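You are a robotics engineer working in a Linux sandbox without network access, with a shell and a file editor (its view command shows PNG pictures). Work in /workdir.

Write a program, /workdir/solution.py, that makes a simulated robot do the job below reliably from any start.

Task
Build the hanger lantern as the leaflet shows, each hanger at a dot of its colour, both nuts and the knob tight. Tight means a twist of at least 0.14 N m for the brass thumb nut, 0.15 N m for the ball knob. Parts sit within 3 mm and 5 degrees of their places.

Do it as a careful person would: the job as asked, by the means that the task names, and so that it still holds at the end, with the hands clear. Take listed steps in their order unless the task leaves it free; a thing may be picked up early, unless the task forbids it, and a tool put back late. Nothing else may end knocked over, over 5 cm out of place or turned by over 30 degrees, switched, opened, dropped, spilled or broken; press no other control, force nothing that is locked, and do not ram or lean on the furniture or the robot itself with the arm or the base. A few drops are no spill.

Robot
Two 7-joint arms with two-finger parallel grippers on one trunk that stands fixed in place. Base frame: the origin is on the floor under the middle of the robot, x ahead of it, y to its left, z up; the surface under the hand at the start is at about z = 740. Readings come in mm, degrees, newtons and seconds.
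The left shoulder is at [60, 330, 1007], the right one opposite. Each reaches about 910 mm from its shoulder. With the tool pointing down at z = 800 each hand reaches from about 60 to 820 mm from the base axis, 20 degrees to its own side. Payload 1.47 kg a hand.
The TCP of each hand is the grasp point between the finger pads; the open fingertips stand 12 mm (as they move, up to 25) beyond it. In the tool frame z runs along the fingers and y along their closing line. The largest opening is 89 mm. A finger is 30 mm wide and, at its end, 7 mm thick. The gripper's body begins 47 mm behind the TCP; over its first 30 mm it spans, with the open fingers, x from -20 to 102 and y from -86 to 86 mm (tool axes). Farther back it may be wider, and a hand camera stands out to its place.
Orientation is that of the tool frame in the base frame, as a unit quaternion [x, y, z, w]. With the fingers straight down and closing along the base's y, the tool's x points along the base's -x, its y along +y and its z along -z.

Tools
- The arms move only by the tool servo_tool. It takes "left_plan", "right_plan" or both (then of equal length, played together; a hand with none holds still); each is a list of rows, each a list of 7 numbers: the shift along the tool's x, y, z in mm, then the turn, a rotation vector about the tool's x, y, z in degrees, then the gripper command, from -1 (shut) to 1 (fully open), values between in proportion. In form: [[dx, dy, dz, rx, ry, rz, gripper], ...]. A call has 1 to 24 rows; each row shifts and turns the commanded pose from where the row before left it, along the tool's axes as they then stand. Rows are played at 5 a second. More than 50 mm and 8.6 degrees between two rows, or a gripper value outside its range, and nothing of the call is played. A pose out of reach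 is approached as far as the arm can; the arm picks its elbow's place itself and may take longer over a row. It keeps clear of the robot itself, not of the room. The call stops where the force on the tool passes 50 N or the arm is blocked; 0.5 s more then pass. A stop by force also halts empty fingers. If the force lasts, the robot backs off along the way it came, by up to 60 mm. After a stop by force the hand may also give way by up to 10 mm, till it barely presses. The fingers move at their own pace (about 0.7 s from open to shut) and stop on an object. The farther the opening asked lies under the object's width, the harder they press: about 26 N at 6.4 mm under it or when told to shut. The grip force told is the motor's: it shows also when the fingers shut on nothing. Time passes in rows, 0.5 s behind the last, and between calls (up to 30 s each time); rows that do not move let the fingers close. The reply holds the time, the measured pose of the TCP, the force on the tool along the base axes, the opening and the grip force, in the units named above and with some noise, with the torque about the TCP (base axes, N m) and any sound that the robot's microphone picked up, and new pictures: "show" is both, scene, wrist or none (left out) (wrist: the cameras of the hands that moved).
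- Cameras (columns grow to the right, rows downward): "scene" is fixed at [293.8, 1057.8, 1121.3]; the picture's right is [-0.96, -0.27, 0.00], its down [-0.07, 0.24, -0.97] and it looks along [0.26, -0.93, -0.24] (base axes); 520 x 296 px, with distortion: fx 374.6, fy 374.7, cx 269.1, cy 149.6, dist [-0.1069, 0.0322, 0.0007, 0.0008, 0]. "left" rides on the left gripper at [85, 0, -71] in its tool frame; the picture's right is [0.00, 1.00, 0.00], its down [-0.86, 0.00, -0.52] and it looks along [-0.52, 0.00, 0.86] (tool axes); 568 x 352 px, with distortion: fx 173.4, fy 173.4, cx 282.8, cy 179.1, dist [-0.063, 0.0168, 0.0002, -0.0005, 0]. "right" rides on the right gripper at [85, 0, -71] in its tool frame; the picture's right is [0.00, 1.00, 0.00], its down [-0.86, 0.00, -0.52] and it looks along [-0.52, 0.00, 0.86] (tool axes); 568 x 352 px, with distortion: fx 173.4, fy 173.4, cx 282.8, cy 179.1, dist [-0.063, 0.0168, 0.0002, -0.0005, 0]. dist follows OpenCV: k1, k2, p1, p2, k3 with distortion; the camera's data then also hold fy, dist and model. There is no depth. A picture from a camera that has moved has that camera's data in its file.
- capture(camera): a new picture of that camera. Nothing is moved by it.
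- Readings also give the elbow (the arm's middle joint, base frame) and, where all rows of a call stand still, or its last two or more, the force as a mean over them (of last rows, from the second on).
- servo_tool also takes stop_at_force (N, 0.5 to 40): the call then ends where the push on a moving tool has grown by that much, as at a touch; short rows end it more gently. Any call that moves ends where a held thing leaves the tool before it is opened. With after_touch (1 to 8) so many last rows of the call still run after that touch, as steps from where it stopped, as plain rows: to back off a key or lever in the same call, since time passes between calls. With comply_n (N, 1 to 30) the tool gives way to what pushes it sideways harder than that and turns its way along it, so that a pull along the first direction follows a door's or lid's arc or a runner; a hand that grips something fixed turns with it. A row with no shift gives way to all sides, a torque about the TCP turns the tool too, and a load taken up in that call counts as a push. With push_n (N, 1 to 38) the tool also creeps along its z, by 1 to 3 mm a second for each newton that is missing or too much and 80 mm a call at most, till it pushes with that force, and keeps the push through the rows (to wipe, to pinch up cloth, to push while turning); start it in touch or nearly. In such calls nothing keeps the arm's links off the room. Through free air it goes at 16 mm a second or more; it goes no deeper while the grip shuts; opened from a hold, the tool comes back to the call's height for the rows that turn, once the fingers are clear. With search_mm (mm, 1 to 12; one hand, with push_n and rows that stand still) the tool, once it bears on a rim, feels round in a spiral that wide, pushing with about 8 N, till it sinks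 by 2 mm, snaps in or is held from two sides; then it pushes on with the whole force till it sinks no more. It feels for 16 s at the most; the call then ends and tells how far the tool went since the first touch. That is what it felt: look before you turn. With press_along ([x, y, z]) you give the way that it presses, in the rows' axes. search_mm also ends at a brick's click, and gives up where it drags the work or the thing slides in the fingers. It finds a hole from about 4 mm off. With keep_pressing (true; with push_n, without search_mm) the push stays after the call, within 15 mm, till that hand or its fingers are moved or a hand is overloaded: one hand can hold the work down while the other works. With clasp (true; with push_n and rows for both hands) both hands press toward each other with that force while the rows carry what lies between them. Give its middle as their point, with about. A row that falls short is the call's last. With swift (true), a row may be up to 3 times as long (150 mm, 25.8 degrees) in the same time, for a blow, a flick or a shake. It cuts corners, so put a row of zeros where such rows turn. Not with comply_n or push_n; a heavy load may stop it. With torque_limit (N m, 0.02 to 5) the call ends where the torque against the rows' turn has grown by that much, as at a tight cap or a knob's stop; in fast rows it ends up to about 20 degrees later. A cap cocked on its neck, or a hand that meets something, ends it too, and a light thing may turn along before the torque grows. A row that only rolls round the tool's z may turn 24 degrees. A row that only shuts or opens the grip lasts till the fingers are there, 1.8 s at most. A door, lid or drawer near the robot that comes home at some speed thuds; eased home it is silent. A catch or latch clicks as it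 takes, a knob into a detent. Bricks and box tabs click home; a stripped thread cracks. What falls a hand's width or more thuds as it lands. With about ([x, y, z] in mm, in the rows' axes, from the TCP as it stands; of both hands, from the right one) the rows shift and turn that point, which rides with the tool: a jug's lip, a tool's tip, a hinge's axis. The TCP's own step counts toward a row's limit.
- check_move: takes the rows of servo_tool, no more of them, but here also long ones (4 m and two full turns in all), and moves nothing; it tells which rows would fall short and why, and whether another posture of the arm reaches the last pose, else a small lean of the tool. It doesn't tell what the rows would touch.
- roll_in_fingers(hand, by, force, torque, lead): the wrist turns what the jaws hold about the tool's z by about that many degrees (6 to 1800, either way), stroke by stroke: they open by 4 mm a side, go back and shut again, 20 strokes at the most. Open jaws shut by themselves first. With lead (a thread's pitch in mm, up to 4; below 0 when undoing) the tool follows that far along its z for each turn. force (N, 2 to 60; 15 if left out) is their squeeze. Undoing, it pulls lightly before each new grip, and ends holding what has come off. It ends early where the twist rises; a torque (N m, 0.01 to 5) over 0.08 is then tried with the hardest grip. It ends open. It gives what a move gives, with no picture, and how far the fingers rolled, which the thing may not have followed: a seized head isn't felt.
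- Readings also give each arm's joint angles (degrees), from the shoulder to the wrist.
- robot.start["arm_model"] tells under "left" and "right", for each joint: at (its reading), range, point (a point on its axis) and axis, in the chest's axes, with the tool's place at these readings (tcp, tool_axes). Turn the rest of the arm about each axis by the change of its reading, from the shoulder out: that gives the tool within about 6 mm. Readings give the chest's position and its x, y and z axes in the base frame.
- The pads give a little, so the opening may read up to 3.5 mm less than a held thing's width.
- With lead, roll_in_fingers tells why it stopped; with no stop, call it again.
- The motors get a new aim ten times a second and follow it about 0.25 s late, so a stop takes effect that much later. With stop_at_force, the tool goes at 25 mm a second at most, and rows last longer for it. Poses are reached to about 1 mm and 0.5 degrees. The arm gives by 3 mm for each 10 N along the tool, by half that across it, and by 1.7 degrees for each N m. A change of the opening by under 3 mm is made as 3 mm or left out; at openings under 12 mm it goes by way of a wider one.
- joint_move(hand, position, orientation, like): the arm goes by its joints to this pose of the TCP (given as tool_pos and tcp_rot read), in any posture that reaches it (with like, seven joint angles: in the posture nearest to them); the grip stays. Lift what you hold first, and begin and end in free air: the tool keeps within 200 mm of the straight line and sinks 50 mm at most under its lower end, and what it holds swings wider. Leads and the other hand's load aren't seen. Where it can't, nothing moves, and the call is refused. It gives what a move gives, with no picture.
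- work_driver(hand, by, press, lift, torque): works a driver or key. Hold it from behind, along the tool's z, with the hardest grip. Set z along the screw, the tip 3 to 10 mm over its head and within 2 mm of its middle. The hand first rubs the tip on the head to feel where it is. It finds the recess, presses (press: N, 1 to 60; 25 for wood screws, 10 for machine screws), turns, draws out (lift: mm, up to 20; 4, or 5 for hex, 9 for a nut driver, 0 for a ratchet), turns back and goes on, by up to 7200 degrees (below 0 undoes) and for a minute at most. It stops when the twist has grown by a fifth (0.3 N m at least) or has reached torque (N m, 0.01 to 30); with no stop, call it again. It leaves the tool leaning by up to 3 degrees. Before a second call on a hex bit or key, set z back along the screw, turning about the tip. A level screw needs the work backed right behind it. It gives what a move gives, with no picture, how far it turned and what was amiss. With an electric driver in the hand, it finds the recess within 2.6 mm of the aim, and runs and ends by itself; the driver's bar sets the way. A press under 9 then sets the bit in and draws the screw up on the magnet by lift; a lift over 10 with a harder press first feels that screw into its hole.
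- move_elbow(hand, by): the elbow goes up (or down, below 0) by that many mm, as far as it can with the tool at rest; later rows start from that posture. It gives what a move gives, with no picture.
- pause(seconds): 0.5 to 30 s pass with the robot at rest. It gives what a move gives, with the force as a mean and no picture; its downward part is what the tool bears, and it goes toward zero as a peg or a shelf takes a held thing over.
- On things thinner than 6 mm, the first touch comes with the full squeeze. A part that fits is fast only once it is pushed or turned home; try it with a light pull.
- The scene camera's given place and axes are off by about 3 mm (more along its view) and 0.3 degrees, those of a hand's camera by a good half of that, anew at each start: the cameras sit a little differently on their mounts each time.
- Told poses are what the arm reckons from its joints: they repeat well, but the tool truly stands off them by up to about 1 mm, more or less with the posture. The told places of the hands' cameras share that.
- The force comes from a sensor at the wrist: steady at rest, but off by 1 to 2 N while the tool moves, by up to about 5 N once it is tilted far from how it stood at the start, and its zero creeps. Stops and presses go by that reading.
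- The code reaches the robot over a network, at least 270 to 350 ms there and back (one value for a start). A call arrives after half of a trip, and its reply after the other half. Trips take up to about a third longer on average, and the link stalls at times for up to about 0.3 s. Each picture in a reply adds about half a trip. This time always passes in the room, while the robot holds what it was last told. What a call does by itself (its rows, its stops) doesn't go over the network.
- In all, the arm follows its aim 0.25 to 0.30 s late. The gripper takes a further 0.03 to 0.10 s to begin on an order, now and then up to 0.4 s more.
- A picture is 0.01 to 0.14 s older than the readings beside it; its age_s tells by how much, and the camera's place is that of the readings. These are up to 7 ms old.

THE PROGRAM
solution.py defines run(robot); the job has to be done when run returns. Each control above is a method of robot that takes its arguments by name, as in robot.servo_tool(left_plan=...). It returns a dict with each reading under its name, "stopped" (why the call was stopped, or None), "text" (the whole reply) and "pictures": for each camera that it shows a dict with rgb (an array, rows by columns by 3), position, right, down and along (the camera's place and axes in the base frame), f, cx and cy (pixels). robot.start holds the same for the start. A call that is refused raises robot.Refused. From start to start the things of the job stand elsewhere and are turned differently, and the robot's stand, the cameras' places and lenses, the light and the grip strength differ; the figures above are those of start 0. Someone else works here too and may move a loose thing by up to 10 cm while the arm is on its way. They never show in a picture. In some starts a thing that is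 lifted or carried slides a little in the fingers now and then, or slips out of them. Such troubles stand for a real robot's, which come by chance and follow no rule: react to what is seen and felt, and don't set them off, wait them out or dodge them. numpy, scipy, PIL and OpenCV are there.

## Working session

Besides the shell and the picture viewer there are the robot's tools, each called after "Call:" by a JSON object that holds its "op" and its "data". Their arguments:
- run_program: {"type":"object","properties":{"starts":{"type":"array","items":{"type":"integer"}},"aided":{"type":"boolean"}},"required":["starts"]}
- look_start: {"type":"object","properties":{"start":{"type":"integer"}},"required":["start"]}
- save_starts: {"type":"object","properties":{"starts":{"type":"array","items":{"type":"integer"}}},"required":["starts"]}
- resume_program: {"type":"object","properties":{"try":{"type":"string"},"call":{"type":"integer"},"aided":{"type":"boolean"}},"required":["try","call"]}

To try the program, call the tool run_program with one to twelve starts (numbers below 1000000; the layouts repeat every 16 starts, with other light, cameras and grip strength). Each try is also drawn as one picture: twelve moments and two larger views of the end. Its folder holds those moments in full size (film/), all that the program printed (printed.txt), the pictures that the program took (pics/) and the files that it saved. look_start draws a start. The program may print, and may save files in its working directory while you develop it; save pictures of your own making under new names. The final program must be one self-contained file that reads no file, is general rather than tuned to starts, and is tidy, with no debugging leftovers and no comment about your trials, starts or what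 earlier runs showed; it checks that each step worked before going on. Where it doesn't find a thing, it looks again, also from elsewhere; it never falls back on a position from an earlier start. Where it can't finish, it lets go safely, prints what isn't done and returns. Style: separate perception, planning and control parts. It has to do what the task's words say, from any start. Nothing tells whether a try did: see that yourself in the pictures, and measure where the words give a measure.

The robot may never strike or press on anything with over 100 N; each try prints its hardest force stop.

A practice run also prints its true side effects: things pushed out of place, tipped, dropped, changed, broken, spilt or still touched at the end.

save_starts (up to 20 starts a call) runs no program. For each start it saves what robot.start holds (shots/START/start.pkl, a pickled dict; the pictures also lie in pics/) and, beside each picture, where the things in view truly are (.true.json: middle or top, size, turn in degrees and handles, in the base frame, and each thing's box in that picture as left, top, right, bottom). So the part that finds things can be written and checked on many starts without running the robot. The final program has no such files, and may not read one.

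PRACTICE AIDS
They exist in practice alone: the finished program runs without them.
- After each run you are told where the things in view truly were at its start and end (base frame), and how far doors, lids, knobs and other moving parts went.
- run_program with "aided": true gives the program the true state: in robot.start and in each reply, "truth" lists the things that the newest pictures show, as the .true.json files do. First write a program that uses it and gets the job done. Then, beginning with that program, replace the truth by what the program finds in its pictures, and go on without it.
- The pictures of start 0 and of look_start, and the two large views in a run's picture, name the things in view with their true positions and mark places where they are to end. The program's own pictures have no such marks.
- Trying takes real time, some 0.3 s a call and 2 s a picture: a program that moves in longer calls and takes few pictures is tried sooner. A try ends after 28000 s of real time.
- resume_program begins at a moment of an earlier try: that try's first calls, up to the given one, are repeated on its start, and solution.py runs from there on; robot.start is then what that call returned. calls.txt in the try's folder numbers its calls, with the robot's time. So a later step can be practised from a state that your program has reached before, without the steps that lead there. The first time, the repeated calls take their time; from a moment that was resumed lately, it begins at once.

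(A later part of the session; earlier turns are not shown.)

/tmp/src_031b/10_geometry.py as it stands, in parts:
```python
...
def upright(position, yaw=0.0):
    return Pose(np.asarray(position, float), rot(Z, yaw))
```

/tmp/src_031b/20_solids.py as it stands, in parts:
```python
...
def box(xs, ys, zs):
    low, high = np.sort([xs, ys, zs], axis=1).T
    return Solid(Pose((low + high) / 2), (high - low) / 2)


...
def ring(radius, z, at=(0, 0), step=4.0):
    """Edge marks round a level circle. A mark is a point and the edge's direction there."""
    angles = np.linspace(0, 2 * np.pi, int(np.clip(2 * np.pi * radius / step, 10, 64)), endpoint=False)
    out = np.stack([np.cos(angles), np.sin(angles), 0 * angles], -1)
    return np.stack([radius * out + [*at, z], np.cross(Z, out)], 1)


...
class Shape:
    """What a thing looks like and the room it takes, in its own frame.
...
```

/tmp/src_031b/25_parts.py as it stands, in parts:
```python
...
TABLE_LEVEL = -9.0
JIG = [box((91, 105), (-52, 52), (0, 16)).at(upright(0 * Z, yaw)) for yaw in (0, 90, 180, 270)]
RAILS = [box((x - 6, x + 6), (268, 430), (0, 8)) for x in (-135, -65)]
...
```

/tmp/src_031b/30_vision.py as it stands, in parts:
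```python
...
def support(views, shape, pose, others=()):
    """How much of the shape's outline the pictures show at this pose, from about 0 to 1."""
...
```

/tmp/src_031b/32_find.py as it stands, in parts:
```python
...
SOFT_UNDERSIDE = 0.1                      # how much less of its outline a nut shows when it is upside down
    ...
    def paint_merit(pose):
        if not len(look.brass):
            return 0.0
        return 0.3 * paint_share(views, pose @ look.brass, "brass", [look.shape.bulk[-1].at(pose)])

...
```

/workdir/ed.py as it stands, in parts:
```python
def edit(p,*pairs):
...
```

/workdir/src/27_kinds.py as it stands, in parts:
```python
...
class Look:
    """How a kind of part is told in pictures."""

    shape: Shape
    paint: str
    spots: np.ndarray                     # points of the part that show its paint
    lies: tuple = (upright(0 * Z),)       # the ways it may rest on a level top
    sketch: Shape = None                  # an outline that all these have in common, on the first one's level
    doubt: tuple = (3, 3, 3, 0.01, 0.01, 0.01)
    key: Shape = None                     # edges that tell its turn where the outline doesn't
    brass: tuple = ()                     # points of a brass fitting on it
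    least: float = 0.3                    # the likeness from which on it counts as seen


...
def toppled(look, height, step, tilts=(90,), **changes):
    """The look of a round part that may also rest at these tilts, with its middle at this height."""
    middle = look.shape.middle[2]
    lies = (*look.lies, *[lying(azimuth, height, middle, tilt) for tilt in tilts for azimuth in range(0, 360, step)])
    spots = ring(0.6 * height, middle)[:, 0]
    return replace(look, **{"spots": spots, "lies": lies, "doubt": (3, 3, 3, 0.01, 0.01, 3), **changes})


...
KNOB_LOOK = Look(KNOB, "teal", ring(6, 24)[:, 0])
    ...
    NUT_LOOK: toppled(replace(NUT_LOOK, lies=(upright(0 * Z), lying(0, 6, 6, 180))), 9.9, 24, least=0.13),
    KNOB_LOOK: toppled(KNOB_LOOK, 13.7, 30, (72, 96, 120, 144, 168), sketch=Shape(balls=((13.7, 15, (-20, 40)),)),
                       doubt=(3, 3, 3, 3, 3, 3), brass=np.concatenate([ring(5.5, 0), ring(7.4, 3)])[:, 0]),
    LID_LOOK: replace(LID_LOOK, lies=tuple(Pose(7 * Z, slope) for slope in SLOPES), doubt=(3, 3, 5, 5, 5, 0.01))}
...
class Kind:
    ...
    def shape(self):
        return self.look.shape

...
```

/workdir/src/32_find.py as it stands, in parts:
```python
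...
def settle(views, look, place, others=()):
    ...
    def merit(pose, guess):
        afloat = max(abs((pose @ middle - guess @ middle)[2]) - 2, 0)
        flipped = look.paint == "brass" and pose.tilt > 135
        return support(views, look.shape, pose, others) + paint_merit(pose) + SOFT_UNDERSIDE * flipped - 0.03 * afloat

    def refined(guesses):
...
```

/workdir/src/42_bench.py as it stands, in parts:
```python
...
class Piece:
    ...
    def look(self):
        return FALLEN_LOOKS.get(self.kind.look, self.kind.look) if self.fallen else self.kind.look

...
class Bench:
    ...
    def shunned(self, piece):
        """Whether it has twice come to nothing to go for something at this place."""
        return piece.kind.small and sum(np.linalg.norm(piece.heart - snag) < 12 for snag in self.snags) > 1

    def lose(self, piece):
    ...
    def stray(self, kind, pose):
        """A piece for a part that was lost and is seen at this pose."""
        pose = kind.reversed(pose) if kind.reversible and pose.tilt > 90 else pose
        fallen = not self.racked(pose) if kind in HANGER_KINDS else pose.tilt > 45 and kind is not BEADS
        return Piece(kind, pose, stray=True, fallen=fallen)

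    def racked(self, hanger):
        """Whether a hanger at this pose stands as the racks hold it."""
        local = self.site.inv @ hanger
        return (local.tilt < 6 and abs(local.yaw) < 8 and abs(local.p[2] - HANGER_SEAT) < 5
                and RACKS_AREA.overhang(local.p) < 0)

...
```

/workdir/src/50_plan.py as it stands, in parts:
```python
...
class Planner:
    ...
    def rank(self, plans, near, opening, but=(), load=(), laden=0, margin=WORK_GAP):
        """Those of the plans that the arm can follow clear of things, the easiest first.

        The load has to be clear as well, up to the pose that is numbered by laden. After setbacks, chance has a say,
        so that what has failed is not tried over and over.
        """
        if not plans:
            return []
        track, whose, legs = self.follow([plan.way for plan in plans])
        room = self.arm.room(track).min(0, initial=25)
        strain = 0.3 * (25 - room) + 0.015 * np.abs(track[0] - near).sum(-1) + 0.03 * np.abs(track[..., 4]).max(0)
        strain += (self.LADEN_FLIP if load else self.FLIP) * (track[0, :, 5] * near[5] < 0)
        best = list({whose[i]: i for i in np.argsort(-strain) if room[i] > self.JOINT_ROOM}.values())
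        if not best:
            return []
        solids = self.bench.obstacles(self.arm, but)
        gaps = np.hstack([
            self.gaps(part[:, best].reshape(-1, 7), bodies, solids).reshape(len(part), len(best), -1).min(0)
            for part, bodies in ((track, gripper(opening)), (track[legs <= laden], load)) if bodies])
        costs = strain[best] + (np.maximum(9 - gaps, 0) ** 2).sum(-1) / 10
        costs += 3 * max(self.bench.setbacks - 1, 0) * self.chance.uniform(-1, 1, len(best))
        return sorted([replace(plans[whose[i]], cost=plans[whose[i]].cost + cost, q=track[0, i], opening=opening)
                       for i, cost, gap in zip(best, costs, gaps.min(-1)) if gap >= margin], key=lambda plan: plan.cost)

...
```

```bash
cd /workdir && sed -n 300,570p src/70_job.py
```

```text
            hand.go(grasp, pace=10)
            self.let_go(hand)
            raise Trouble(f"the {kind.name} is caught on something")
        self.scout.sight_hold(hand)

    def bring(self, hand, seat, trail):
        """Carries the held part to its seat, lowers it in and leaves it there. Notes its way in on the trail."""
        bench, piece, kind = self.bench, hand.piece, hand.piece.kind
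        ways = partial(hand.planner.placing, piece, hand.aim @ hand.hold, hand.hold, seat, hand.posture)
        _, plan = first_plan((hand, ways(margin)) for margin in Planner.MARGINS)
        seat, twist, lead_in = plan.aim
        hand.travel(plan)
        hand.go(*plan.way[1:len(lead_in) + 1])
        trail += plan.way[:len(lead_in) + 1]
        self.approach(hand, seat, trail)
        self.lower(hand, seat)
        if twist:
            hand.go(hand.aim - 0.7 * Z)
            hand.screw(twist, (hand.aim @ hand.hold).p)
        piece.seat, piece.pose = seat, bench.place_of(kind, seat) + kind.rest * Z
        self.let_go(hand)

    def approach(self, hand, seat, trail):
        """Goes from the first stop before the seat to the last, and measures at each."""
        kind = hand.piece.kind
        self.scout.sight(hand)
        for stop in kind.stops[1:]:
            hand.creep(stop_before(self.bench.place_of(kind, seat), hand.hold, stop))
            trail.append(hand.aim)
            (self.scout.sight_hold if kind.covers else self.scout.sight)(hand)

    def lower(self, hand, seat):
        """Lowers the held part into its seat. Where it lands beside its guide, it is lifted and tried a little aside.

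        A threaded part is first set on the thread's tip on purpose: that is the level under which it has to sink.
        """
        kind = hand.piece.kind
        gauge = [(0, 4.8)] if kind.torque else []
        for hop in (*gauge, *self.HOPS[bool(gauge):]):
            place = self.bench.place_of(kind, seat)
            over, under = (stop_before(place, hand.hold, (*hop, up)) for up in (kind.entry + 4, kind.rest - 6))
            hand.go(over, pace=3)
            height = self.sink(hand, place, under, () if hop in gauge else self.SHAKES)
            if kind.torque and not height > kind.rest - 4 and hop not in gauge:
                raise Trouble(f"the {kind.name} does not meet the thread")
            if hop not in gauge and height < kind.seated:
                return
            if abs(height - kind.entry) < 5 and (hop in gauge or not gauge):
                hand.hold = hand.known_hold = hand.hold + (kind.entry - height) * hand.pose.R[2]
            hand.go(over, pace=5)
            if kind.covers:
                hand.go(*[stop_before(place, hand.hold, stop) for stop in kind.stops[::-1]], pace=12)
                self.approach(hand, seat, [])
            else:
                self.scout.sight(hand)
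        raise Trouble(f"the {kind.name} does not go into its seat")

    def sink(self, hand, place, under, shakes=SHAKES):
        """Goes down as far as the held part will, shaking it ever more where it catches.

        Gives its height over its place, which is not a number if it has met nothing.
        """
        kind = hand.piece.kind
        for count, shake in enumerate((*shakes, None)):
            if not hand.feel(under):
                return np.nan
            height = ((hand.pose @ hand.hold).p - place.p)[2]
            on_rim = count <= bool(kind.torque) and kind not in HANGER_KINDS
            if not shake or not kind.seated <= height < kind.entry + (1.5 if on_rim else -2.5):
                return height
            pressed = hand.aim - 0.8 * Z
            hand.go(*[(pressed + shake * heading(60 * i)).turned(rot(Z, shake * np.sin(2.1 * i)), place.p)
                      for i in range(12)], pressed)

    def resettle(self, hand):
        """Stands the held part up if it had fallen or, failing that, puts it where it can be taken in a better grip."""
        piece, planner = hand.piece, hand.planner
        manners = (planner.standing, planner.shifting) if piece.fallen else (planner.shifting,)
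        _, plan = first_plan((hand, self.useful_first(piece.kind, ways(piece, hand.hold, hand.posture, margin)))
                             for ways in manners for margin in Planner.MARGINS)
        self.set_down(hand, plan, plan.aim)
        piece.pose, piece.fallen = plan.aim, plan.aim.tilt > 45
        self.let_go(hand)

    def useful_first(self, kind, plans):
        """Plans to set a part down, led by the best one after which a hand can take it in a fitting grip."""
        for plan in plans[:30]:
            piece = self.bench.stray(kind, plan.aim)
            seat = None if piece.fallen else self.bench.free_seats(kind)[0]
            if seat and kind in HANGER_KINDS or any(hand.planner.picking(piece, seat) for hand in self.hands):
                return [plan, *plans]
        return plans

    def set_down(self, hand, plan, place):
        """Carries the held part to the plan's first pose and lowers it to its place under that."""
        hand.travel(plan)
        for hop in self.HOPS[1:]:
            self.scout.sight_hold(hand)
            hand.creep(stop_before(place, hand.hold, (*hop, LIFT - 8)))
            if not self.sink(hand, place, stop_before(place, hand.hold, (*hop, -14))) > 10:
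                return
            hand.go(stop_before(place, hand.hold, (*hop, LIFT - 8)), pace=5)
        raise Trouble(f"the {hand.piece.kind.name} does not come down in its place")

    def put_back(self, hand, picking, trail):
        """Goes back along the trail and sets the held part down where it was taken, or else on what is under it."""
        piece = hand.piece
        try:
            hand.go(*trail[::-1], pace=8)
            self.set_down(hand, replace(picking, way=picking.way[-1:], q=hand.planner.end_of(picking)), picking.aim[0])
        except Trouble:
            if not hand.piece:
                raise
            self.ground(hand)
        piece.stray = True
        self.let_go(hand)

    def ground(self, hand):
        """Lowers the held part onto whatever is under it."""
        with suppress(OutOfReach):
            hand.go(hand.aim - 400 * Z, pace=4, stop_at_force=3)
        hand.piece.pose = hand.pose @ hand.hold

    def let_go(self, hand):
        piece, hand.piece = hand.piece, None
        self.withdraw(hand, piece)

    def withdraw(self, hand, piece):
        """Opens the fingers a little and takes them away from the piece that they held."""
        kind = piece.kind
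        self.bench.pieces.append(piece)
        self.bench.in_hand = []
        aside = hand.aim + kind.shy * hand.aim.R[:, 1]
        hand.play([(aside, max(kind.width, hand.gripped) + kind.release)] * 3)
        hand.leave(backed(aside, kind.clear))

    def confirm(self, hand, piece, height=0.0):
        """Checks by picture that a part that was just left is at this height over its seat."""
        kind, bench = piece.kind, self.bench
        for looks in (lambda: [self.scout.sight(hand)],
                      lambda: self.scout.look_round(hand, piece.heart, 200, but=[BASE, *bench.pieces])):
            views = looks()
            piece.pose = bench.place_of(kind, piece.seat) + height * Z
            seen = self.scout.measure(views, piece, FAINT)
            if seen and np.linalg.norm(seen.p - piece.pose.p) < 3.2 and (piece.pose.inv @ seen).tilt < 4:
                return
        if piece.tight:
            piece.tight = False
        elif seen and kind not in HANGER_KINDS:
            piece.seat, piece.pose, piece.sure = None, seen, True
        else:
            bench.lose(piece)
        raise Trouble(f"the {kind.name} is not in its place")

    def tighten(self, piece):
        """Screws a nut or the knob home with one hand, while the other keeps the base from turning along."""
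        hand, plan, helper, pressing = self.team_for(piece)
        helper.travel(pressing)
        try:
            helper.creep(pressing.way[1])
            self.screw_home(hand, piece, plan, helper)
        finally:
            hand.park()
            helper.leave(helper.aim + 7 * Z, pressing.way[0])
            helper.park()

    def team_for(self, piece):
        """A hand with a plan for the strokes, and the other with one to hold the base down out of its way."""
        for hand in self.hands:
            hand.park()
        teams = self.hands, self.hands[::-1]
        for tilt, angle, (hand, helper) in product((0, 4, 8, 12, 18), (240, 168, 120, 96, 72), teams):
            if hand.planner.screwing(piece, tilt, angle, hand.posture):
                for _, pressing in feasible([(helper, helper.planner.pressing(helper.posture))]):
                    helper.planner.stay(pressing)
                    for _, plan in feasible([(hand, hand.planner.screwing(piece, tilt, angle, hand.posture))]):
                        return hand, plan, helper, pressing
                    helper.park()
        raise Trouble(f"the arms cannot get at the {piece.kind.name} to tighten it")

    def screw_home(self, hand, piece, plan, helper):
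        """Runs it down, then has the base held and goes on till the wrist has twice felt the torque asked for.

        A stop by torque springs back a little, so two strokes follow in which the pads slip.
        """
        kind, (grip, angle), stalls = piece.kind, plan.aim, []
        hand.travel(plan)
        self.scout.sight(hand)
        hand.creep(grip + piece.pose.p)
        stroke, short = partial(hand.stroke, hand.aim, piece.pose.p, plan.opening), min(angle, 120)
        try:
            for _ in range(int(self.FREE_TURNS * 360 / angle)):
                if stroke(angle, torque_limit=self.SNUG):
                    break
            helper.bear_down(self.HOLD_DOWN)
            while sum(stalls[-3:]) < 2:
                stalls.append(stroke(short, torque_limit=kind.torque + self.SPARE_TORQUE))
                if len(stalls) * short > self.MOST_TURNS * 360 or hand.gap < kind.width - 3:
                    raise Trouble(f"the {kind.name} does not get tight")
            stroke(short)
            stroke(short)
        finally:
            hand.fingers(plan.opening)
            hand.leave(backed(hand.aim, kind.clear - 10))
        piece.tight = True
        self.confirm(hand, piece)

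    def present_dot(self, kind):
        """Turns a free dot of the hanger's colour to the station, and gives its seat.

        The yellow ones are brought round one way and the teal ones the other, which ends about where it began.
        """
        bench, sense = self.bench, 1 if kind is YELLOWS else -1
        yaws = {seat: bench.site.yaw + self.STATION - seat.yaw for seat in bench.free_seats(kind)}
        seat = min(yaws, key=lambda seat: (sense * (yaws[seat] - bench.lantern.yaw) + 30) % 360)
        self.turn_lantern(yaws[seat], 5.0)
        return seat

    def turn_lantern(self, yaw, tolerance):
        """Turns the lantern in its jig, with open fingers that push on the two nuts."""
        bench = self.bench
        for _ in range(4):
            angle = np.clip(wrap(yaw - bench.lantern.yaw), -100, 100)
            if abs(angle) < tolerance:
                return
            hand, plan = first_plan((hand, hand.planner.turning(angle, tilt, hand.posture))
                                    for tilt in (0, 1.5, 3, 4.5) for hand in self.hands[::-1])
            hand.alone().travel(plan)
            planned = bench.lantern
            self.scout.sight(hand)
            above, down, *turning, raised, clear = (pose + bench.lantern.p - planned.p for pose in plan.way)
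            hand.go(above)
            hand.creep(down)
            hand.go(*turning)
            bench.set_lantern(upright(bench.lantern.p, bench.lantern.yaw + angle), bench.play)
            hand.leave(raised)
            self.scout.sight(hand, turns=(0, -4, 4, -8, 8))
            hand.leave(clear)
        raise Trouble("the lantern does not turn as it should")

    def give_up(self):
        """Sets down what is still held, and takes the hands away."""
        for hand in self.hands:
            with suppress(Trouble):
                if hand.piece:
                    self.ground(hand)
                    self.let_go(hand)
                hand.park()

    def undone(self):
        lacking = [f"{kind.count - len(self.bench.fitted(kind))} x {kind.name} not fitted" for kind in LEAFLET_ORDER
                   if len(self.bench.fitted(kind)) < kind.count]
        return lacking + [f"{piece.kind.name} not tight" for piece in self.bench.fitted(NUTS, KNOBS) if not piece.tight]


def run(robot):
    job = Job(robot)
    try:
        job.build()
        print("The lantern is built.")
    except Exception as trouble:          # whatever it was, the hands have to end safely
        job.give_up()
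        print(f"Stopped, as {trouble}. Not done: {', '.join(job.undone()) or 'the last check'}.")
```

```bash
cd /workdir && cp -r src /tmp/src_032 && cat t55.py ed.py hs.py && cat exp/drops2.py && ls exp
```

```text
"all stray inspections of a kind in recent runs, re-searched"
from rp import *
import time
def cases(name,runs):
    for r in runs:
        txt=open(f'runs/{r}/log.txt').read().split('\n');L=looks(r);cks=sorted(int(re.search(r'ck_(\d+)',f)[1]) for f in glob.glob(f'runs/{r}/ck_*.pkl'))
        for i,l in enumerate(txt):
            m=re.match(rf' - #(\d+) \d+s inspect {name} .* True',l)
            if not m: continue
            ns=[];gap=0
            for k in txt[i+1:i+30]:
                g=re.search(r' gap([\d.]+)',k)
                if g: gap=float(g[1])
                q=re.search(r'#(\d+) \d+s look (\w+)',k)
                if q: ns.append(int(q[1]));side=q[2]
                s=re.search(r'SEARCH \w+ \d+ \d+ \[(.*?)\]',k)
                if s: break
            if len(ns)<2 or not s: continue
            j=ck(r,max(c for c in cks if c<=int(m[1])));h=getattr(j,side)
            yield r,ns,j,[view(L[n],gap,h.lens) for n in ns],V(*map(float,s[1].split()))
RUNS=sorted(x.split('/')[1] for x in glob.glob('runs/03[0-9]_start*'))
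if __name__=='__main__':
    k={'knob':KNOBS,'nut':NUTS,'bead':BEADS}[sys.argv[1]];D=[]
    for r,ns,j,vs,mid in cases(sys.argv[1],RUNS):
        b=j.bench;oth=b.things([RACK,*[p for p in b.loose(k) if p.stray or k is KNOBS]]+[p for p in b.pieces if p.kind is KNOBS and k is KNOBS])
        f=j.scout.strays(vs,k,mid,30,oth) or j.scout.strays(vs,k,mid,140,oth)
        print(r[-2:],ns,[(round(float(s),2),(p@k.shape.middle).round(1).tolist(),round(azimuth_of(p.R[:,2])),round(p.tilt)) for s,p in f[:2]],flush=True)
        if f: D+=[(v,[(k.shape,f[0][1],())]) for v in vs]
    draw(D,size=128,cols=10)
def edit(p,*pairs):
    p='/workdir/'+p;s=open(p).read()
    for a,b in pairs:
        if isinstance(a,tuple):
            assert s.count(a[0])==1,(p,a,s.count(a[0]))
            i=s.index(a[0]);j=s.index(a[1],i) if a[1] else len(s);s=s[:i]+b+s[j:]
        else:
            assert s.count(a)==1,(p,a,s.count(a));s=s.replace(a,b)
    open(p,'w').write(s)
import sys,re,glob
name=sys.argv[1]
for r in sorted(glob.glob('runs/'+sys.argv[2])):
    on=False;kind=None
    for l in open(r+'/log.txt'):
        m=re.match(r'== #\d+ \d+s add (.*)',l)
        if m: kind=m[1]
        if kind and name in kind and re.search(r's bring',l): on=True;s='';last=''
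        if not on: continue
        m=re.search(r'PLAN \w+ az\S+ l(\S+)',l)
        if m: s+=f'l{m[1]}'
        m=re.search(r'hold \[.*?\] d \[(.*?)\]',l)
        if m: d=list(map(float,m[1].split()));last=f'({d[0]:.1f},{d[2]:.1f})'
        m=re.search(r'HEIGHT (\S+)',l)
        if m: s+=f' {last}{m[1]}';last=''
        if re.search('confirm|Trying|put_back',l): print(r[5:8]+':'+r[14:],s,'' if 'confirm' in l else l.strip()[:50]);on=False

# ---- experiment: on the far-left layouts, drop small parts on purpose in mid-carry
class S: script={BEADS:[150],NUTS:[150,230],KNOBS:[120,220]}
real_bring=Job.bring
def drop(job,hand,seat,trail):
    kind=hand.piece.kind;site=job.bench.site.p
    if not (site[0]>650 and site[1]>80 and S.script.get(kind)): return real_bring(job,hand,seat,trail)
    spec=S.script[kind].pop(0);print('DROP',kind.name,spec)
    hand.go(hand.aim+spec*Z);goal=(hand.aim+25*unit(flat(job.bench.site@[-60,160,0]-hand.aim.p))).turned(rot(hand.aim.R[:,1],8),hand.aim.p)
    st=hand.aim;hand.play([(st.toward(goal,s),kind.width+8) for s in (.3,.6,1)])
    hand.fingers(0.0)
    print('NOT DROPPED')
Job.bring=drop
ctl.py
drops.py
drops2.py
e1.py
e2.py
e3.py
e4.py
e5.py
e6.py
e7.py
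probe_patch.py
trace.py
```

```bash
cd /workdir && time python t55.py knob 2>&1 | tail -60
```

```text
59 [619, 622] [(0.46, [680.8, 229.4, 763.3], -105, 81)]
59 [624, 626] [(0.48, [680.4, 229.9, 763.8], -108, 67)]
59 [628, 630] [(0.43, [680.5, 229.4, 763.4], -105, 67)]
59 [683, 688] []
59 [699, 702] [(0.43, [680.6, 229.2, 762.9], -103, 73)]
59 [704, 706] [(0.45, [680.5, 229.1, 763.5], -108, 71)]
59 [708, 710] [(0.46, [680.6, 229.9, 763.7], -108, 67)]
59 [764, 766] []
59 [776, 779] [(0.44, [680.7, 228.9, 762.7], -103, 81)]
59 [781, 784] [(0.44, [680.5, 229.2, 763.1], -105, 78)]
59 [787, 789] [(0.46, [680.6, 229.3, 763.6], -105, 83)]
59 [844, 848] []
59 [858, 862] [(0.43, [680.7, 229.3, 763.0], -105, 79)]
59 [865, 867] [(0.45, [680.7, 229.3, 763.1], -105, 75)]
59 [869, 871] [(0.46, [680.5, 229.3, 763.5], -106, 74)]
59 [930, 932] [(0.45, [680.6, 229.8, 763.7], -108, 66)]
67 [642, 644] [(0.36, [475.7, 78.3, 760.7], -43, 143)]
67 [647, 650] [(0.56, [476.1, 77.7, 762.5], -43, 137)]
67 [664, 666] [(0.45, [397.8, 120.1, 763.6], -33, 82)]
67 [686, 688] [(0.56, [420.4, 127.6, 767.9], 105, 6)]
68 [865, 867] [(0.55, [694.8, 273.6, 768.5], -59, 3)]
68 [886, 888] [(0.42, [695.7, 274.0, 768.2], -68, 71)]
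68 [905, 908] [(0.49, [570.7, 328.9, 767.6], -3, 61)]
68 [924, 926] [(0.51, [686.4, 376.3, 763.2], -58, 81)]
68 [943, 945] [(0.51, [738.1, 259.2, 768.5], 177, 64)]
68 [963, 965] [(0.46, [693.4, 366.5, 768.1], -87, 68)]
68 [979, 981] [(0.48, [702.7, 369.2, 762.8], -119, 78)]
68 [983, 985] [(0.4, [702.4, 369.1, 762.6], -141, 96)]
68 [1003, 1005] [(0.46, [597.4, 273.1, 762.6], -157, 65)]
68 [1007, 1010] [(0.47, [597.6, 273.2, 763.0], -144, 77)]
68 [1027, 1030] [(0.52, [568.2, 329.9, 763.2], -135, 80)]
68 [1048, 1050] [(0.51, [701.7, 358.1, 768.4], 148, 64)]
68 [1067, 1069] [(0.51, [691.2, 371.3, 762.9], -153, 86)]
68 [1092, 1094] [(0.52, [583.8, 334.7, 768.5], 47, 63)]
74 [585, 587] [(0.54, [512.1, 143.1, 761.0], -139, 180)]
74 [604, 607] [(0.51, [446.3, 167.1, 763.1], -177, 83)]
74 [624, 626] [(0.56, [430.2, 149.6, 767.7], 155, 5)]
75 [794, 796] [(0.56, [699.9, 305.1, 769.1], 160, 1)]
75 [812, 814] [(0.56, [698.4, 305.1, 767.8], -174, 1)]
77 [812, 814] [(0.56, [698.1, 303.7, 768.2], -137, 0)]
77 [830, 832] [(0.65, [718.0, 346.7, 761.9], 50, 179)]
77 [834, 836] [(0.6, [718.1, 346.8, 761.4], 48, 180)]
77 [852, 855] [(0.5, [555.4, 308.6, 763.3], -119, 83)]
77 [873, 875] [(0.54, [537.1, 206.7, 768.4], 58, 4)]
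real	1m52.444s
user	1m50.464s
sys	0m0.583s
```

```bash
cd /workdir && cat > /tmp/e.py <<'EOF'
import sys; sys.path.insert(0,'/workdir')
from ed import edit
edit('src/25_parts.py',('JIG = [box((91, 105), (-52, 52), (0, 16))','JIG = [box((91, 106.5), (-53.5, 53.5), (0, 16))'))
edit('src/27_kinds.py',
 ("    least: float = 0.3                    # the likeness from which on it counts as seen\n",
  "    least: float = 0.3                    # the likeness from which on it counts as seen\n"
  "    sinking: float = 0.03                 # how much each mm that a fit floats or sinks in speaks against it\n"),
 ("""toppled(KNOB_LOOK, 13.7, 30, (72, 96, 120, 144, 168), sketch=Shape(balls=((13.7, 15, (-20, 40)),)),
                       doubt=(3, 3, 3, 3, 3, 3), brass=np.concatenate([ring(5.5, 0), ring(7.4, 3)])[:, 0]),""",
  """toppled(KNOB_LOOK, 13.7, 30, (80, 100, 122, 144, 168), sketch=Shape(balls=((13.7, 15, (-20, 40)),)),
                       doubt=(3, 3, 3, 3, 3, 3), brass=np.concatenate([ring(5.5, 0), ring(7.4, 3)])[:, 0], sinking=0.1),"""))
edit('src/32_find.py',
 ("""        return support(views, look.shape, pose, others) + paint_merit(pose) + SOFT_UNDERSIDE * flipped - 0.03 * afloat
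""","""        shown = support(views, look.shape, pose, others) + paint_merit(pose) + SOFT_UNDERSIDE * flipped
        return shown - look.sinking * afloat
"""))
edit('src/42_bench.py',
 ('''        """Whether it has twice come to nothing to go for something at this place."""
        return piece.kind.small and sum(np.linalg.norm(piece.heart - snag) < 12 for snag in self.snags) > 1
''','''        """Whether it has too often come to nothing to go for something small at this place."""
        snags = sum(np.linalg.norm(piece.heart - snag) < 12 for snag in self.snags)
        return piece.kind.small and snags > (1 if piece.stray else 3)
'''),
 ('''        fallen = not self.racked(pose)''','''        if kind.small and pose.tilt < 20:
            pose = upright(pose @ kind.shape.middle - kind.shape.middle, pose.yaw)
        fallen = not self.racked(pose)'''))
edit('src/50_plan.py',
 ('''After setbacks, chance has a say,
        so that what has failed is not tried over and over.''','''After setbacks, room counts for
        more and chance has a say, so that what has failed is not tried over and over.'''),
 ("(np.maximum(9 - gaps, 0) ** 2).sum(-1) / 10\n","(np.maximum(9 - gaps, 0) ** 2).sum(-1) * (0.1 + 0.2 * min(self.bench.setbacks, 2))\n"))
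EOF
python /tmp/e.py && awk 'length>120' src/*.py; cat rp.py | head -30; time python t55.py knob 2>&1 | tail -60
```

```text
"replay helpers: ck(run,n) -> job; looks(run) -> {call: pic}"
from dev import *
import pickle,re
G=globals()
class Un(pickle.Unpickler):
    def find_class(s,m,n): return G[n] if n in G and m not in('numpy','builtins') and not m.startswith('numpy') else super().find_class(m,n)
    def persistent_load(s,k): return None if k=='ROBOT' else G[k[0]][k[1]] if isinstance(k,tuple) else G[k]
def ck(run,n):
    j=Un(open(f'/workdir/runs/{run}/ck_{n}.pkl','rb')).load()[1]
    if 'unseen' in j.bench.__dict__: del j.bench.unseen; j.bench.base_seen=True; j.bench.in_hand=[]
    if 'racks' in j.bench.__dict__:
        j.bench.slots=[r.pose@RACK.pose.inv for r in j.bench.racks];j.scout.hands=j.hands;j.left.partner,j.right.partner=j.right,j.left
        for p in j.bench.loose(*HANGER_KINDS): p.sure=True
    j.bench.__dict__.setdefault("snags",[]);j.bench.setbacks=0
    for h in j.hands: h.planner.chance=np.random.default_rng(0)
    return j
def looks(run):
    c=[int(m) for m in re.findall(r'#(\d+) \d+s look ',open(f'/workdir/runs/{run}/log.txt').read())]
    f=sorted(glob.glob(f'/workdir/runs/{run}/pics/*.png'),key=lambda x:int(x.split('/')[-1].split('_')[0]))
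    f=[x for x in f if not x.split('/')[-1].startswith('000')]
    return dict(zip(c,f[len(f)-len(c):]))
def ps(p): return f'{p.p} y{p.yaw:.1f} t{p.tilt:.1f}' if p else None
59 [619, 622] [(0.44, [680.7, 229.5, 763.3], -105, 82)]
59 [624, 626] [(0.44, [680.6, 229.1, 763.2], -106, 82)]
59 [628, 630] [(0.44, [680.6, 229.2, 763.3], -104, 83)]
59 [683, 688] []
59 [699, 702] [(0.45, [680.7, 229.2, 762.8], -104, 82)]
59 [704, 706] [(0.39, [680.5, 229.5, 763.5], -102, 106)]
59 [708, 710] [(0.39, [680.6, 229.7, 763.4], -98, 104)]
59 [764, 766] []
59 [776, 779] [(0.44, [680.7, 229.0, 762.7], -104, 83)]
59 [781, 784] [(0.45, [680.5, 229.2, 763.1], -105, 82)]
59 [787, 789] [(0.39, [680.6, 229.7, 764.1], -101, 106)]
59 [844, 848] []
59 [858, 862] [(0.44, [680.7, 229.3, 763.0], -104, 82)]
59 [865, 867] [(0.46, [680.7, 229.3, 763.0], -105, 82)]
59 [869, 871] [(0.44, [680.5, 229.2, 763.1], -105, 82)]
59 [930, 932] [(0.44, [680.6, 229.3, 763.1], -105, 82)]
67 [642, 644] [(0.36, [475.7, 78.3, 760.7], -43, 143)]
67 [647, 650] [(0.56, [476.1, 77.7, 762.5], -43, 137)]
67 [664, 666] [(0.45, [397.8, 120.1, 763.6], -33, 82)]
67 [686, 688] [(0.56, [420.4, 127.6, 767.9], 105, 6)]
68 [865, 867] [(0.55, [694.8, 273.6, 768.5], -59, 3)]
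68 [886, 888] [(0.52, [695.7, 274.0, 768.3], 173, 6)]
68 [905, 908] [(0.58, [570.7, 328.9, 767.4], -173, 1)]
68 [924, 926] [(0.45, [686.4, 376.4, 763.2], -58, 82)]
68 [943, 945] [(0.56, [738.2, 259.2, 768.4], 66, 3)]
68 [963, 965] [(0.56, [693.4, 366.5, 768.0], -129, 3)]
68 [979, 981] [(0.49, [702.6, 369.2, 762.7], -121, 84)]
68 [983, 985] [(0.4, [702.5, 369.2, 762.6], -136, 100)]
68 [1003, 1005] [(0.44, [597.6, 273.2, 762.7], -143, 79)]
68 [1007, 1010] [(0.48, [597.7, 273.2, 763.1], -143, 80)]
68 [1027, 1030] [(0.52, [568.3, 330.0, 763.1], -135, 81)]
68 [1048, 1050] [(0.56, [701.8, 358.1, 768.4], 155, 5)]
68 [1067, 1069] [(0.5, [691.3, 371.3, 763.0], -153, 85)]
68 [1092, 1094] [(0.58, [583.8, 334.6, 768.4], -117, 3)]
74 [585, 587] [(0.54, [512.1, 143.1, 761.0], -139, 180)]
74 [604, 607] [(0.51, [446.3, 167.1, 763.1], -177, 82)]
74 [624, 626] [(0.56, [430.2, 149.6, 767.7], 155, 5)]
75 [794, 796] [(0.56, [699.9, 305.1, 769.1], 160, 1)]
75 [812, 814] [(0.56, [698.4, 305.1, 767.8], -174, 1)]
77 [812, 814] [(0.56, [698.1, 303.7, 768.2], -137, 0)]
77 [830, 832] [(0.65, [718.0, 346.7, 761.9], 50, 179)]
77 [834, 836] [(0.6, [718.1, 346.8, 761.4], 48, 180)]
77 [852, 855] [(0.5, [555.4, 308.6, 763.4], -119, 82)]
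77 [873, 875] [(0.54, [537.1, 206.7, 768.4], 58, 4)]
real	1m43.547s
user	1m41.221s
sys	0m0.492s
```

```bash
cd /workdir && sed -i 's/(80, 100, 122, 144, 168)/(82, 118, 142, 168)/' src/27_kinds.py && python t55.py knob 2>&1 | awk '{print $1,$2,$4,$7,$8,$9}' | tr '\n' ';' ; echo; python hs.py knob '03[0-2]*'
```

```text
59 [619, [(0.45, 763.3], -104, 82)];59 [624, [(0.4, 764.0], -102, 107)];59 [628, [(0.43, 763.3], -104, 82)];59 [683, []   ;59 [699, [(0.45, 762.8], -104, 82)];59 [704, [(0.34, 763.3], -109, 110)];59 [708, [(0.39, 763.3], -98, 106)];59 [764, []   ;59 [776, [(0.44, 762.7], -104, 83)];59 [781, [(0.45, 763.1], -105, 82)];59 [787, [(0.45, 763.6], -105, 83)];59 [844, []   ;59 [858, [(0.44, 762.9], -104, 82)];59 [865, [(0.46, 763.0], -105, 82)];59 [869, [(0.44, 763.1], -105, 82)];59 [930, [(0.35, 763.3], -96, 116)];67 [642, [(0.36, 760.8], -43, 143)];67 [647, [(0.56, 762.5], -43, 137)];67 [664, [(0.45, 763.6], -33, 82)];67 [686, [(0.56, 767.9], 105, 6)];68 [865, [(0.55, 768.5], -59, 3)];68 [886, [(0.52, 768.3], 173, 6)];68 [905, [(0.58, 767.4], -173, 1)];68 [924, [(0.45, 763.2], -58, 82)];68 [943, [(0.56, 768.4], 66, 3)];68 [963, [(0.56, 768.0], -129, 3)];68 [979, [(0.6, 762.5], -159, 136)];68 [983, [(0.56, 762.4], -159, 136)];68 [1003, [(0.45, 762.8], -143, 80)];68 [1007, [(0.48, 763.0], -143, 81)];68 [1027, [(0.51, 763.1], -135, 82)];68 [1048, [(0.56, 768.4], 155, 5)];68 [1067, [(0.51, 763.0], -153, 85)];68 [1092, [(0.58, 768.4], -117, 3)];74 [585, [(0.54, 761.0], -139, 180)];74 [604, [(0.51, 763.1], -177, 82)];74 [624, [(0.56, 767.7], 155, 5)];75 [794, [(0.56, 769.1], 160, 1)];75 [812, [(0.56, 767.8], -174, 1)];77 [812, [(0.56, 768.2], -137, 0)];77 [830, [(0.65, 761.9], 50, 179)];77 [834, [(0.6, 761.4], 48, 180)];77 [852, [(0.5, 763.4], -119, 82)];77 [873, [(0.54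, 768.4], 58, 4)];
030:50 l5 (0.4,0.1)8.4 (-0.5,2.2)6.9 
030:53 l0 (-0.4,-0.0)8.1 (1.1,0.3)8.3 (1.4,0.3)9.8 (1.5,0.4)6.0 
030:54 l24 (0.2,0.1)10.8 (-0.1,-0.1)6.0 
030:61 l10 (0.2,0.0)10.6 (-0.4,-0.1)8.8 (-0.3,-0.2)6.7 
031:17 l-0 (0.1,-0.1)8.8 (0.9,0.3)6.3 
031:25 l-0 (0.4,0.1)8.5 (1.0,0.2)8.9 (1.3,0.3)9.5 (1.1,0.2)5.4 
031:52 l24 (0.1,0.0)10.0 (-0.0,-0.0)6.1 
031:56 l0 (0.5,0.0)8.0 (1.3,0.2)10.0 (1.4,0.3)9.9 (1.3,0.2)5.7 
031:58 l4 (0.2,0.0)8.6 (1.0,0.4)5.9 
031:60 l24 (0.2,0.1)10.4 (-0.2,-0.1)5.7 
031:63 l5 (0.4,0.0)9.4 (0.2,0.2)9.6 (0.4,0.1)10.1 (0.5,0.1)6.5 
032:64 l10 (0.0,-0.0)9.6 (0.1,0.1)6.1 
032:66 l5 (0.4,0.1)9.2 (0.7,0.2)6.3 
032:67 l-0 (0.3,-0.1)14.7 (-2.1,2.5)7.8 (0.3,-0.1)7.2 
032:67 l0 (-0.8,-0.1)8.1 (-1.6,2.3)3.3 
032:70 l24 (-0.3,-0.2)10.4 (-0.1,-0.1)6.1 
032:72 l-0 (-0.3,-0.0)8.7 (0.9,0.2)5.6 
032:74 l5 (0.3,0.1)9.2 (0.5,0.3)6.8 
032:75 l10 (-0.6,-0.1)9.7 (0.4,0.2)5.8 
032:77 l16 (0.6,0.1)10.7 (-0.4,-0.2)10.6 (-0.4,-0.2)10.5 (-0.3,-0.2)6.3 
032:78 l-0 (-0.1,0.0)7.9 (-0.6,2.4)4.2 
032:79 l5 (0.9,0.2)9.3 (0.4,0.2)9.7 (0.3,0.2)9.6 (0.5,0.2)5.7 
```

```bash
cd /workdir && sed -i 's/(82, 118, 142, 168)/(82, 137, 170)/' src/27_kinds.py && python t55.py knob 2>&1 | awk '{print $1,$2,$4,$7,$8,$9}' | tr '\n' ';' ; echo; grep -n "add knob" runs/032_start67/log.txt | head -2; awk '/add knob/{c++} c==1' runs/032_start67/log.txt | cut -c1-190 | head -90
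```

```text
59 [619, [(0.45, 763.3], -104, 82)];59 [624, [(0.44, 763.2], -106, 82)];59 [628, [(0.43, 763.3], -104, 82)];59 [683, []   ;59 [699, [(0.45, 762.8], -104, 82)];59 [704, [(0.44, 763.0], -106, 82)];59 [708, [(0.44, 763.1], -105, 82)];59 [764, []   ;59 [776, [(0.44, 762.7], -104, 83)];59 [781, [(0.45, 763.1], -105, 82)];59 [787, [(0.45, 763.6], -105, 83)];59 [844, []   ;59 [858, [(0.44, 762.9], -104, 82)];59 [865, [(0.46, 763.0], -105, 82)];59 [869, [(0.44, 763.1], -105, 82)];59 [930, [(0.44, 763.1], -105, 82)];67 [642, [(0.36, 760.6], -43, 142)];67 [647, [(0.56, 762.5], -43, 137)];67 [664, [(0.45, 763.6], -33, 82)];67 [686, [(0.56, 767.9], 105, 6)];68 [865, [(0.55, 768.5], -59, 3)];68 [886, [(0.52, 768.3], 173, 6)];68 [905, [(0.58, 767.4], -173, 1)];68 [924, [(0.45, 763.2], -58, 82)];68 [943, [(0.56, 768.4], 66, 3)];68 [963, [(0.56, 768.0], -129, 3)];68 [979, [(0.6, 762.5], -159, 136)];68 [983, [(0.56, 762.5], -159, 136)];68 [1003, [(0.45, 762.8], -143, 80)];68 [1007, [(0.48, 763.0], -143, 81)];68 [1027, [(0.51, 763.1], -135, 82)];68 [1048, [(0.56, 768.4], 155, 5)];68 [1067, [(0.51, 763.0], -153, 85)];68 [1092, [(0.58, 768.4], -117, 3)];74 [585, [(0.55, 761.0], -143, 180)];74 [604, [(0.51, 763.1], -177, 82)];74 [624, [(0.56, 767.7], 155, 5)];75 [794, [(0.56, 769.1], 160, 1)];75 [812, [(0.56, 767.8], -174, 1)];77 [812, [(0.56, 768.2], -137, 0)];77 [830, [(0.65, 761.9], 41, 179)];77 [834, [(0.6, 761.4], 47, 180)];77 [852, [(0.5, 763.4], -119, 82)];77 [873, [(0.54, 768.4], 58, 4)];
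1114:== #594 1205s add knob
1188:== #639 1281s add knob
== #594 1205s add knob
 - #594 1205s inspect knob [593.2 187.9 749.9] y-0.0 t0.0 False
   #595 1207s play1 l p[ 568.6    6.1 1079.7] e[ 0.3  0.3 -0.6] F[-0.7  0.5 -0.2] Tz0.00 gap41.9
   #596 1210s jm l p[ 578.8  298.2 1128.1] e[0.4 0.4 0.4] F[-0.5  0.2 -0.3] Tz0.00 gap41.9 q [6, 31, 2, 46, -8, 119, -54]
   #597 1212s jm l p[601.9 200.1 867.5] e[-0.4  0.3 -0.2] F[-0.1  0.1 -0.5] Tz0.00 gap41.9 q [15, 36, 1, 81, -4, 80, -42]
   #598 1212s look left off [-0.1 -0.   0.2]
   #599 1215s jm l p[573.3 241.7 850.1] e[0.1 0.4 0.3] F[-1.5  0.4  0.3] Tz0.15 gap41.9 q [-4, 23, 3, 110, 35, 60, -38]
   #600 1215s look left off [0.3 0.6 0.5]
  SEARCH teal 1 2 [593.2 187.9 749.3] 30 0.1s 
      0.52 [593.4 188.5 749. ] y0.0 t0.0
 - #600 1215s take knob
   #601 1219s jm l p[594.  188.1 830.1] e[ 0.6 -0.4  0.3] F[-0.4  0.2  0.2] Tz0.01 gap41.9 q [15, 25, 0, 107, 0, 48, -15]
   #602 1219s look left off [0.3 0.4 0.2]
     measure knob [593.3 188.8 748.9] y0.0 t0.0 d [-0.1  0.4 -0.1] like 0.44
   #603 1220s play1 l p[593.5 188.6 829.9] e[ 0.2 -0.3  0.2] F[-0.8  0.2 -0.1] Tz0.00 gap41.9
   #604 1223s play9 l p[593.6 188.8 784.7] e[ 0.3 -0.1 -0. ] F[-0.8  0.5 -0.1] Tz0.00 gap41.9
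   #605 1224s play1 l p[593.5 188.8 784.8] e[ 0.2 -0.1  0.1] F[-0.6  0.5 -0.1] Tz0.00 gap26.7
   #606 1227s play4 l p[593.1 188.8 823. ] e[-0.2 -0.1  0.3] F[-0.9  0.   0.1] Tz-0.01 gap26.7
   #607 1227s look left off [-0.3  0.1  0.5]
     hold [ 0.3  0.1 35.8] d [ 0.4  0.1 -0.1] rot [-0.   0.3 -0. ] sup 0.40 world [593.3 188.9 787.5] y-0.2 t0.4
 - #607 1227s bring
  PLAN left az-59 l-0 c3 [33, 30, 0, 55, 0, 95, -26] 0.7s
   #608 1230s jm l p[ 563.9  196.6 1023.1] e[-0.2  0.1  0.1] F[-1.1  0.3 -0.6] Tz0.00 gap26.7 q [15, 8, 0, 98, 0, 74, -15]
   #609 1232s jm l p[ 568.4    5.8 1092.4] e[ 0.2 -0.4  0. ] F[-0.8  0.  -0.1] Tz0.00 gap26.7 q [32, 30, 1, 55, -1, 95, -26]
   #609 1232s play0 l p[ 568.4    5.8 1092.4] e[ 0.2 -0.4  0. ] F[-0.8  0.  -0.1] Tz0.00 gap26.7
   #610 1232s look left off [ 0.3 -0.3  0.8]
     hold [ 0.3  0.  35.8] d [ 0.5  0.  -0.1] rot [-0.   0.4  0. ] sup 0.39 world [ 568.6    5.8 1057.4] y-28.7 t0.2
     lantern [570.3   5.3 751.2] y1.7 t0.2 top [569.3   5.3 991.2] play [-0.5  0.5] -0.4 sup 0.23 -0.01 0.44
   #611 1234s play3 l p[ 568.5    6.1 1080.3] e[0.1 0.4 0.3] F[-1.   0.5  0. ] Tz0.00 gap26.7
   #612 1234s look left off [0.2 0.4 0.8]
     hold [ 0.2 -0.  35.8] d [ 0.3 -0.  -0.1] rot [0.  0.4 0. ] sup 0.30 world [ 568.7    6.3 1044.9] y-28.7 t0.3
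     lantern [570.    5.1 751.4] y1.7 t0.1 top [569.7   5.4 991.4] play [-0.7  0.6] -0.4 sup 0.23 -0.03 0.45
 - #612 1234s lower
   #613 1236s play2 l p[ 565.2    3.5 1079.9] e[ 0.4 -0.1  0.7] F[-0.6  0.4 -0.3] Tz0.00 gap26.7
   #614 1238s TOUCH8 l p[ 565.2    3.6 1079.9] e[0.4 0.  0.7] F[-0.4  0.2  0.6] Tz0.00 gap26.7
     HEIGHT 14.7
   #615 1238s play1 l p[ 565.2    3.6 1079.9] e[0.4 0.  0.7] F[-0.5  0.4  0.3] Tz0.00 gap26.7
   #616 1238s look left off [ 0.3 -0.1  0.9]
     SLID
     hold [-1.9  0.  43. ] d [-2.1  0.   2.5] rot [-0.  -3.5  0. ] sup 0.26 world [ 564.1    5.4 1037.1] y-28.6 t3.6
     lantern [570.4   5.7 751.1] y1.9 t0.3 top [569.2   5.2 991.1] play [-0.8  0.6] -0.4 sup 0.25 0.01 0.43
   #617 1241s play3 l p[ 567.6    6.  1086.5] e[-0.2  0.   0.4] F[-0.8  0.6 -0.3] Tz0.00 gap26.7
   #618 1243s TOUCH7 l p[ 567.8    5.8 1079.8] e[-0.  -0.1  0.1] F[-0.6  0.4  0.3] Tz0.01 gap26.7
   #619 1246s play13 l p[ 567.4    5.9 1079.8] e[-0.4 -0.   0.9] F[-2.1  1.6  3. ] Tz0.01 gap26.7
   #620 1248s TOUCH4 l p[ 567.2    6.  1079.9] e[-0.6  0.1  1. ] F[-0.7  0.2  0.9] Tz0.01 gap26.7
   #621 1252s play13 l p[ 567.9    6.1 1080. ] e[0.  0.2 1.9] F[-0.6  0.7  2.6] Tz0.00 gap26.7
   #622 1253s TOUCH3 l p[ 568.     6.1 1080. ] e[0.1 0.2 1.9] F[-0.3  0.4  1.2] Tz0.01 gap26.7
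     HEIGHT 7.8
   #623 1254s play2 l p[ 567.4    6.1 1087.7] e[-0.4  0.2  1.6] F[-0.8  0.4 -0.4] Tz0.00 gap26.7
   #624 1254s look left off [-0.2  0.   1.9]
     hold [-1.5  0.  43. ] d [ 0.3  0.  -0.1] rot [-0.   0.1 -0. ] sup 0.28 world [ 568.2    5.5 1045.1] y-28.6 t0.4
     lantern [570.1   5.2 751.3] y1.9 t0.1 top [569.6   5.3 991.3] play [-0.9  0.6] -0.4 sup 0.13 -0.00 0.45
   #625 1256s play1 l p[ 567.7    7.8 1086.5] e[ 0.4 -0.   0.2] F[-0.8  0.2 -0.1] Tz0.01 gap26.7
   #626 1258s TOUCH8 l p[ 567.5    7.7 1079.6] e[ 0.1 -0.1 -0.1] F[-0.8  0.2  0.7] Tz0.01 gap26.7
   #627 1262s play13 l p[ 567.     8.2 1079.6] e[-0.4  0.4  0.7] F[-0.3  0.2  3. ] Tz0.00 gap26.7
   #628 1263s TOUCH4 l p[ 566.9    8.2 1079.6] e[-0.5  0.4  0.7] F[0.2 0.3 1.2] Tz0.00 gap26.7
   #629 1267s play13 l p[ 567.7    8.3 1079.5] e[0.3 0.5 1.4] F[0.4 0.6 2.8] Tz0.00 gap26.7
   #630 1268s TOUCH3 l p[ 567.4    8.4 1079.5] e[0.  0.6 1.4] F[0.  0.4 1.1] Tz0.01 gap26.7
     HEIGHT 7.2
   #631 1269s play1 l p[ 567.5    7.8 1079.7] e[0.1 0.  2.3] F[-0.2  1.7  2.4] Tz0.01 gap26.7
   #632 1272s play12 l p[ 568.6    7.1 1080. ] e[ 0.  -0.5  2.9] F[0.  1.1 2.5] Tz0.01 gap26.7
   #633 1274s play3 l p[ 568.6    7.2 1078.4] e[ 0.  -0.4  1.3] F[-0.5  0.5  0. ] Tz0.00 gap32.9
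  TEXT 634 heard: thud
   #634 1276s play5 l p[ 570.8    8.6 1122.9] e[ 0.1 -0.2  0.9] F[-0.8  0.6 -0.2] Tz0.01 gap32.9
 - #634 1276s confirm knob 6
   #635 1276s look left off [ 0.4 -0.3  1.4]
     lantern [570.6   5.6 750.1] y1.9 t0.2 top [570.7   4.7 990.1] play [-0.8  0.6] -0.4 sup 0.00 0.00 0.56
     measure knob None d None like 0.00
   #636 1279s jm l p[ 555.9   15.3 1176.6] e[ 0.5  0.3 -0.5] F[-1.1  0.4  0.3] Tz-0.01 gap32.9 q [34, 13, 1, 71, -7, 81, -136]
   #637 1279s look left off [-0.1  0.2  0.6]
   #638 1281s jm l p[ 606.8  102.  1120.1] e[0.2 0.4 0.6] F[-2.2  0.3  0.6] Tz0.29 gap32.9 q [4, 26, 0, 70, 50, 96, -131]
   #639 1281s look left off [0.2 0.8 0.4]
     measure knob None d None like -0.00
Trying again, as the knob is not in its place.
```

```bash
cd /workdir && python hs.py nut '03[0-2]*' | cut -c1-150
```

```text
030:50 l-0 (0.1,0.0)11.0 (0.2,0.1)6.2 
030:50 l-0 (0.5,0.0)11.2 (0.1,0.0)6.3 
030:53 l-0 (0.3,0.1)11.3 (0.0,0.1)6.5 
030:53 l0 (0.1,0.0)10.8 (0.4,0.1)6.6 
030:54 l34 (0.1,0.1)10.4 (0.1,0.2)6.5 
030:54 l10 (0.2,-0.0)11.0 (0.2,-0.0)6.2 
030:61 l10 (0.2,0.2)11.9 (-0.3,0.0)6.1 
030:61 l-0 (0.1,0.0)11.7 (-0.2,-0.0)6.1 
031:17 l-0 (-0.4,-0.1)11.2 (0.1,0.0)6.2 
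031:17 l0 (-0.4,-0.1)11.1 (0.2,-0.0)6.5 
031:25 l-0 (0.2,0.1)11.0 (0.3,0.1)6.3 
031:25 l0 (0.3,0.1)11.4 (0.0,0.0)6.2 
031:52 l10 (-0.5,-0.1)9.7 (0.9,0.3)6.5 
031:52 l-0 (-0.3,-0.1)10.8 (0.5,0.1)6.4 
031:56 l-0 (0.6,0.1)11.2 (0.1,0.0)5.9 
031:56 l-0 (0.0,-0.0)11.0 (0.3,0.1)6.2 
031:58 l5 (0.7,0.1)10.6 (0.5,0.2)6.3 
031:58 l-0 (0.0,-0.1)10.6 (0.6,0.1)6.3 
031:59 l10 (0.1,0.1)11.4 (-0.0,0.0)6.1 
031:59 l-0 (-0.3,-0.1)11.6 (-0.2,-0.0)6.3 
031:60 l-0 (-0.5,-0.1)11.3 (-0.0,-0.0)6.2 
031:60 l-0 (0.3,0.0)11.0 (0.3,0.0)6.5 
031:63 l5 (-0.1,0.0)10.8 (0.4,0.1)5.7 
031:63 l-0 (-0.1,0.0)10.8 (0.5,0.1)6.1 
032:64 l-0 (-0.0,0.1)11.1 (0.2,0.1)6.2 
032:64 l0 (-0.4,0.0)11.0 (0.2,0.1)6.2 
032:66 l-0 (0.1,0.1)11.2 (0.1,0.1)6.3 
032:66 l-0 (1.2,0.2)12.5 (-0.8,-0.1)6.6 
032:67 l0 Trying again, as the nut slipped out of the finger
032:67 l0 (0.3,0.0)11.8 (-0.3,-0.0)6.5 
032:67 l-0 (0.5,0.1)11.1 (0.3,0.0)6.5 
032:68 l10 (0.6,0.3)12.8 (-0.9,-0.2)6.1 
032:68 l-0 (-0.7,-0.2)9.7 (1.3,0.2)6.3 
032:70 l34 (0.1,0.2)10.9 (0.0,0.1)6.1 
032:70 l10 (-0.2,-0.1)10.9 (0.2,0.1)6.2 
032:72 l0 (-0.3,-0.1)10.6 (0.6,0.1)6.2 
032:72 l0 (-0.2,-0.1)10.7 (0.5,0.0)6.0 
032:74 l5 (0.1,0.1)11.2 (0.2,0.1)6.1 
032:74 l-0 (-0.1,0.0)10.9 (0.3,0.1)6.2 
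032:75 l5 (0.2,0.1)11.1 (0.2,0.1)6.1 
032:75 l-0 (0.0,-0.0)11.2 (0.2,0.0)6.3 
032:77 l5 (0.1,-0.1)11.2 (0.2,-0.0)6.4 
032:77 l-0 (0.0,-0.0)11.0 (0.3,0.0)6.2 
032:78 l-0 (-0.1,0.1)10.9 (0.3,0.2)6.5 
032:78 l-0 (-0.1,-0.0)10.9 (0.3,0.1)6.0 
032:79 l5 (0.5,0.0)11.1 (0.2,-0.0)6.7 
032:79 l-0 (0.4,0.1)10.7 (0.5,0.1)6.0 
```

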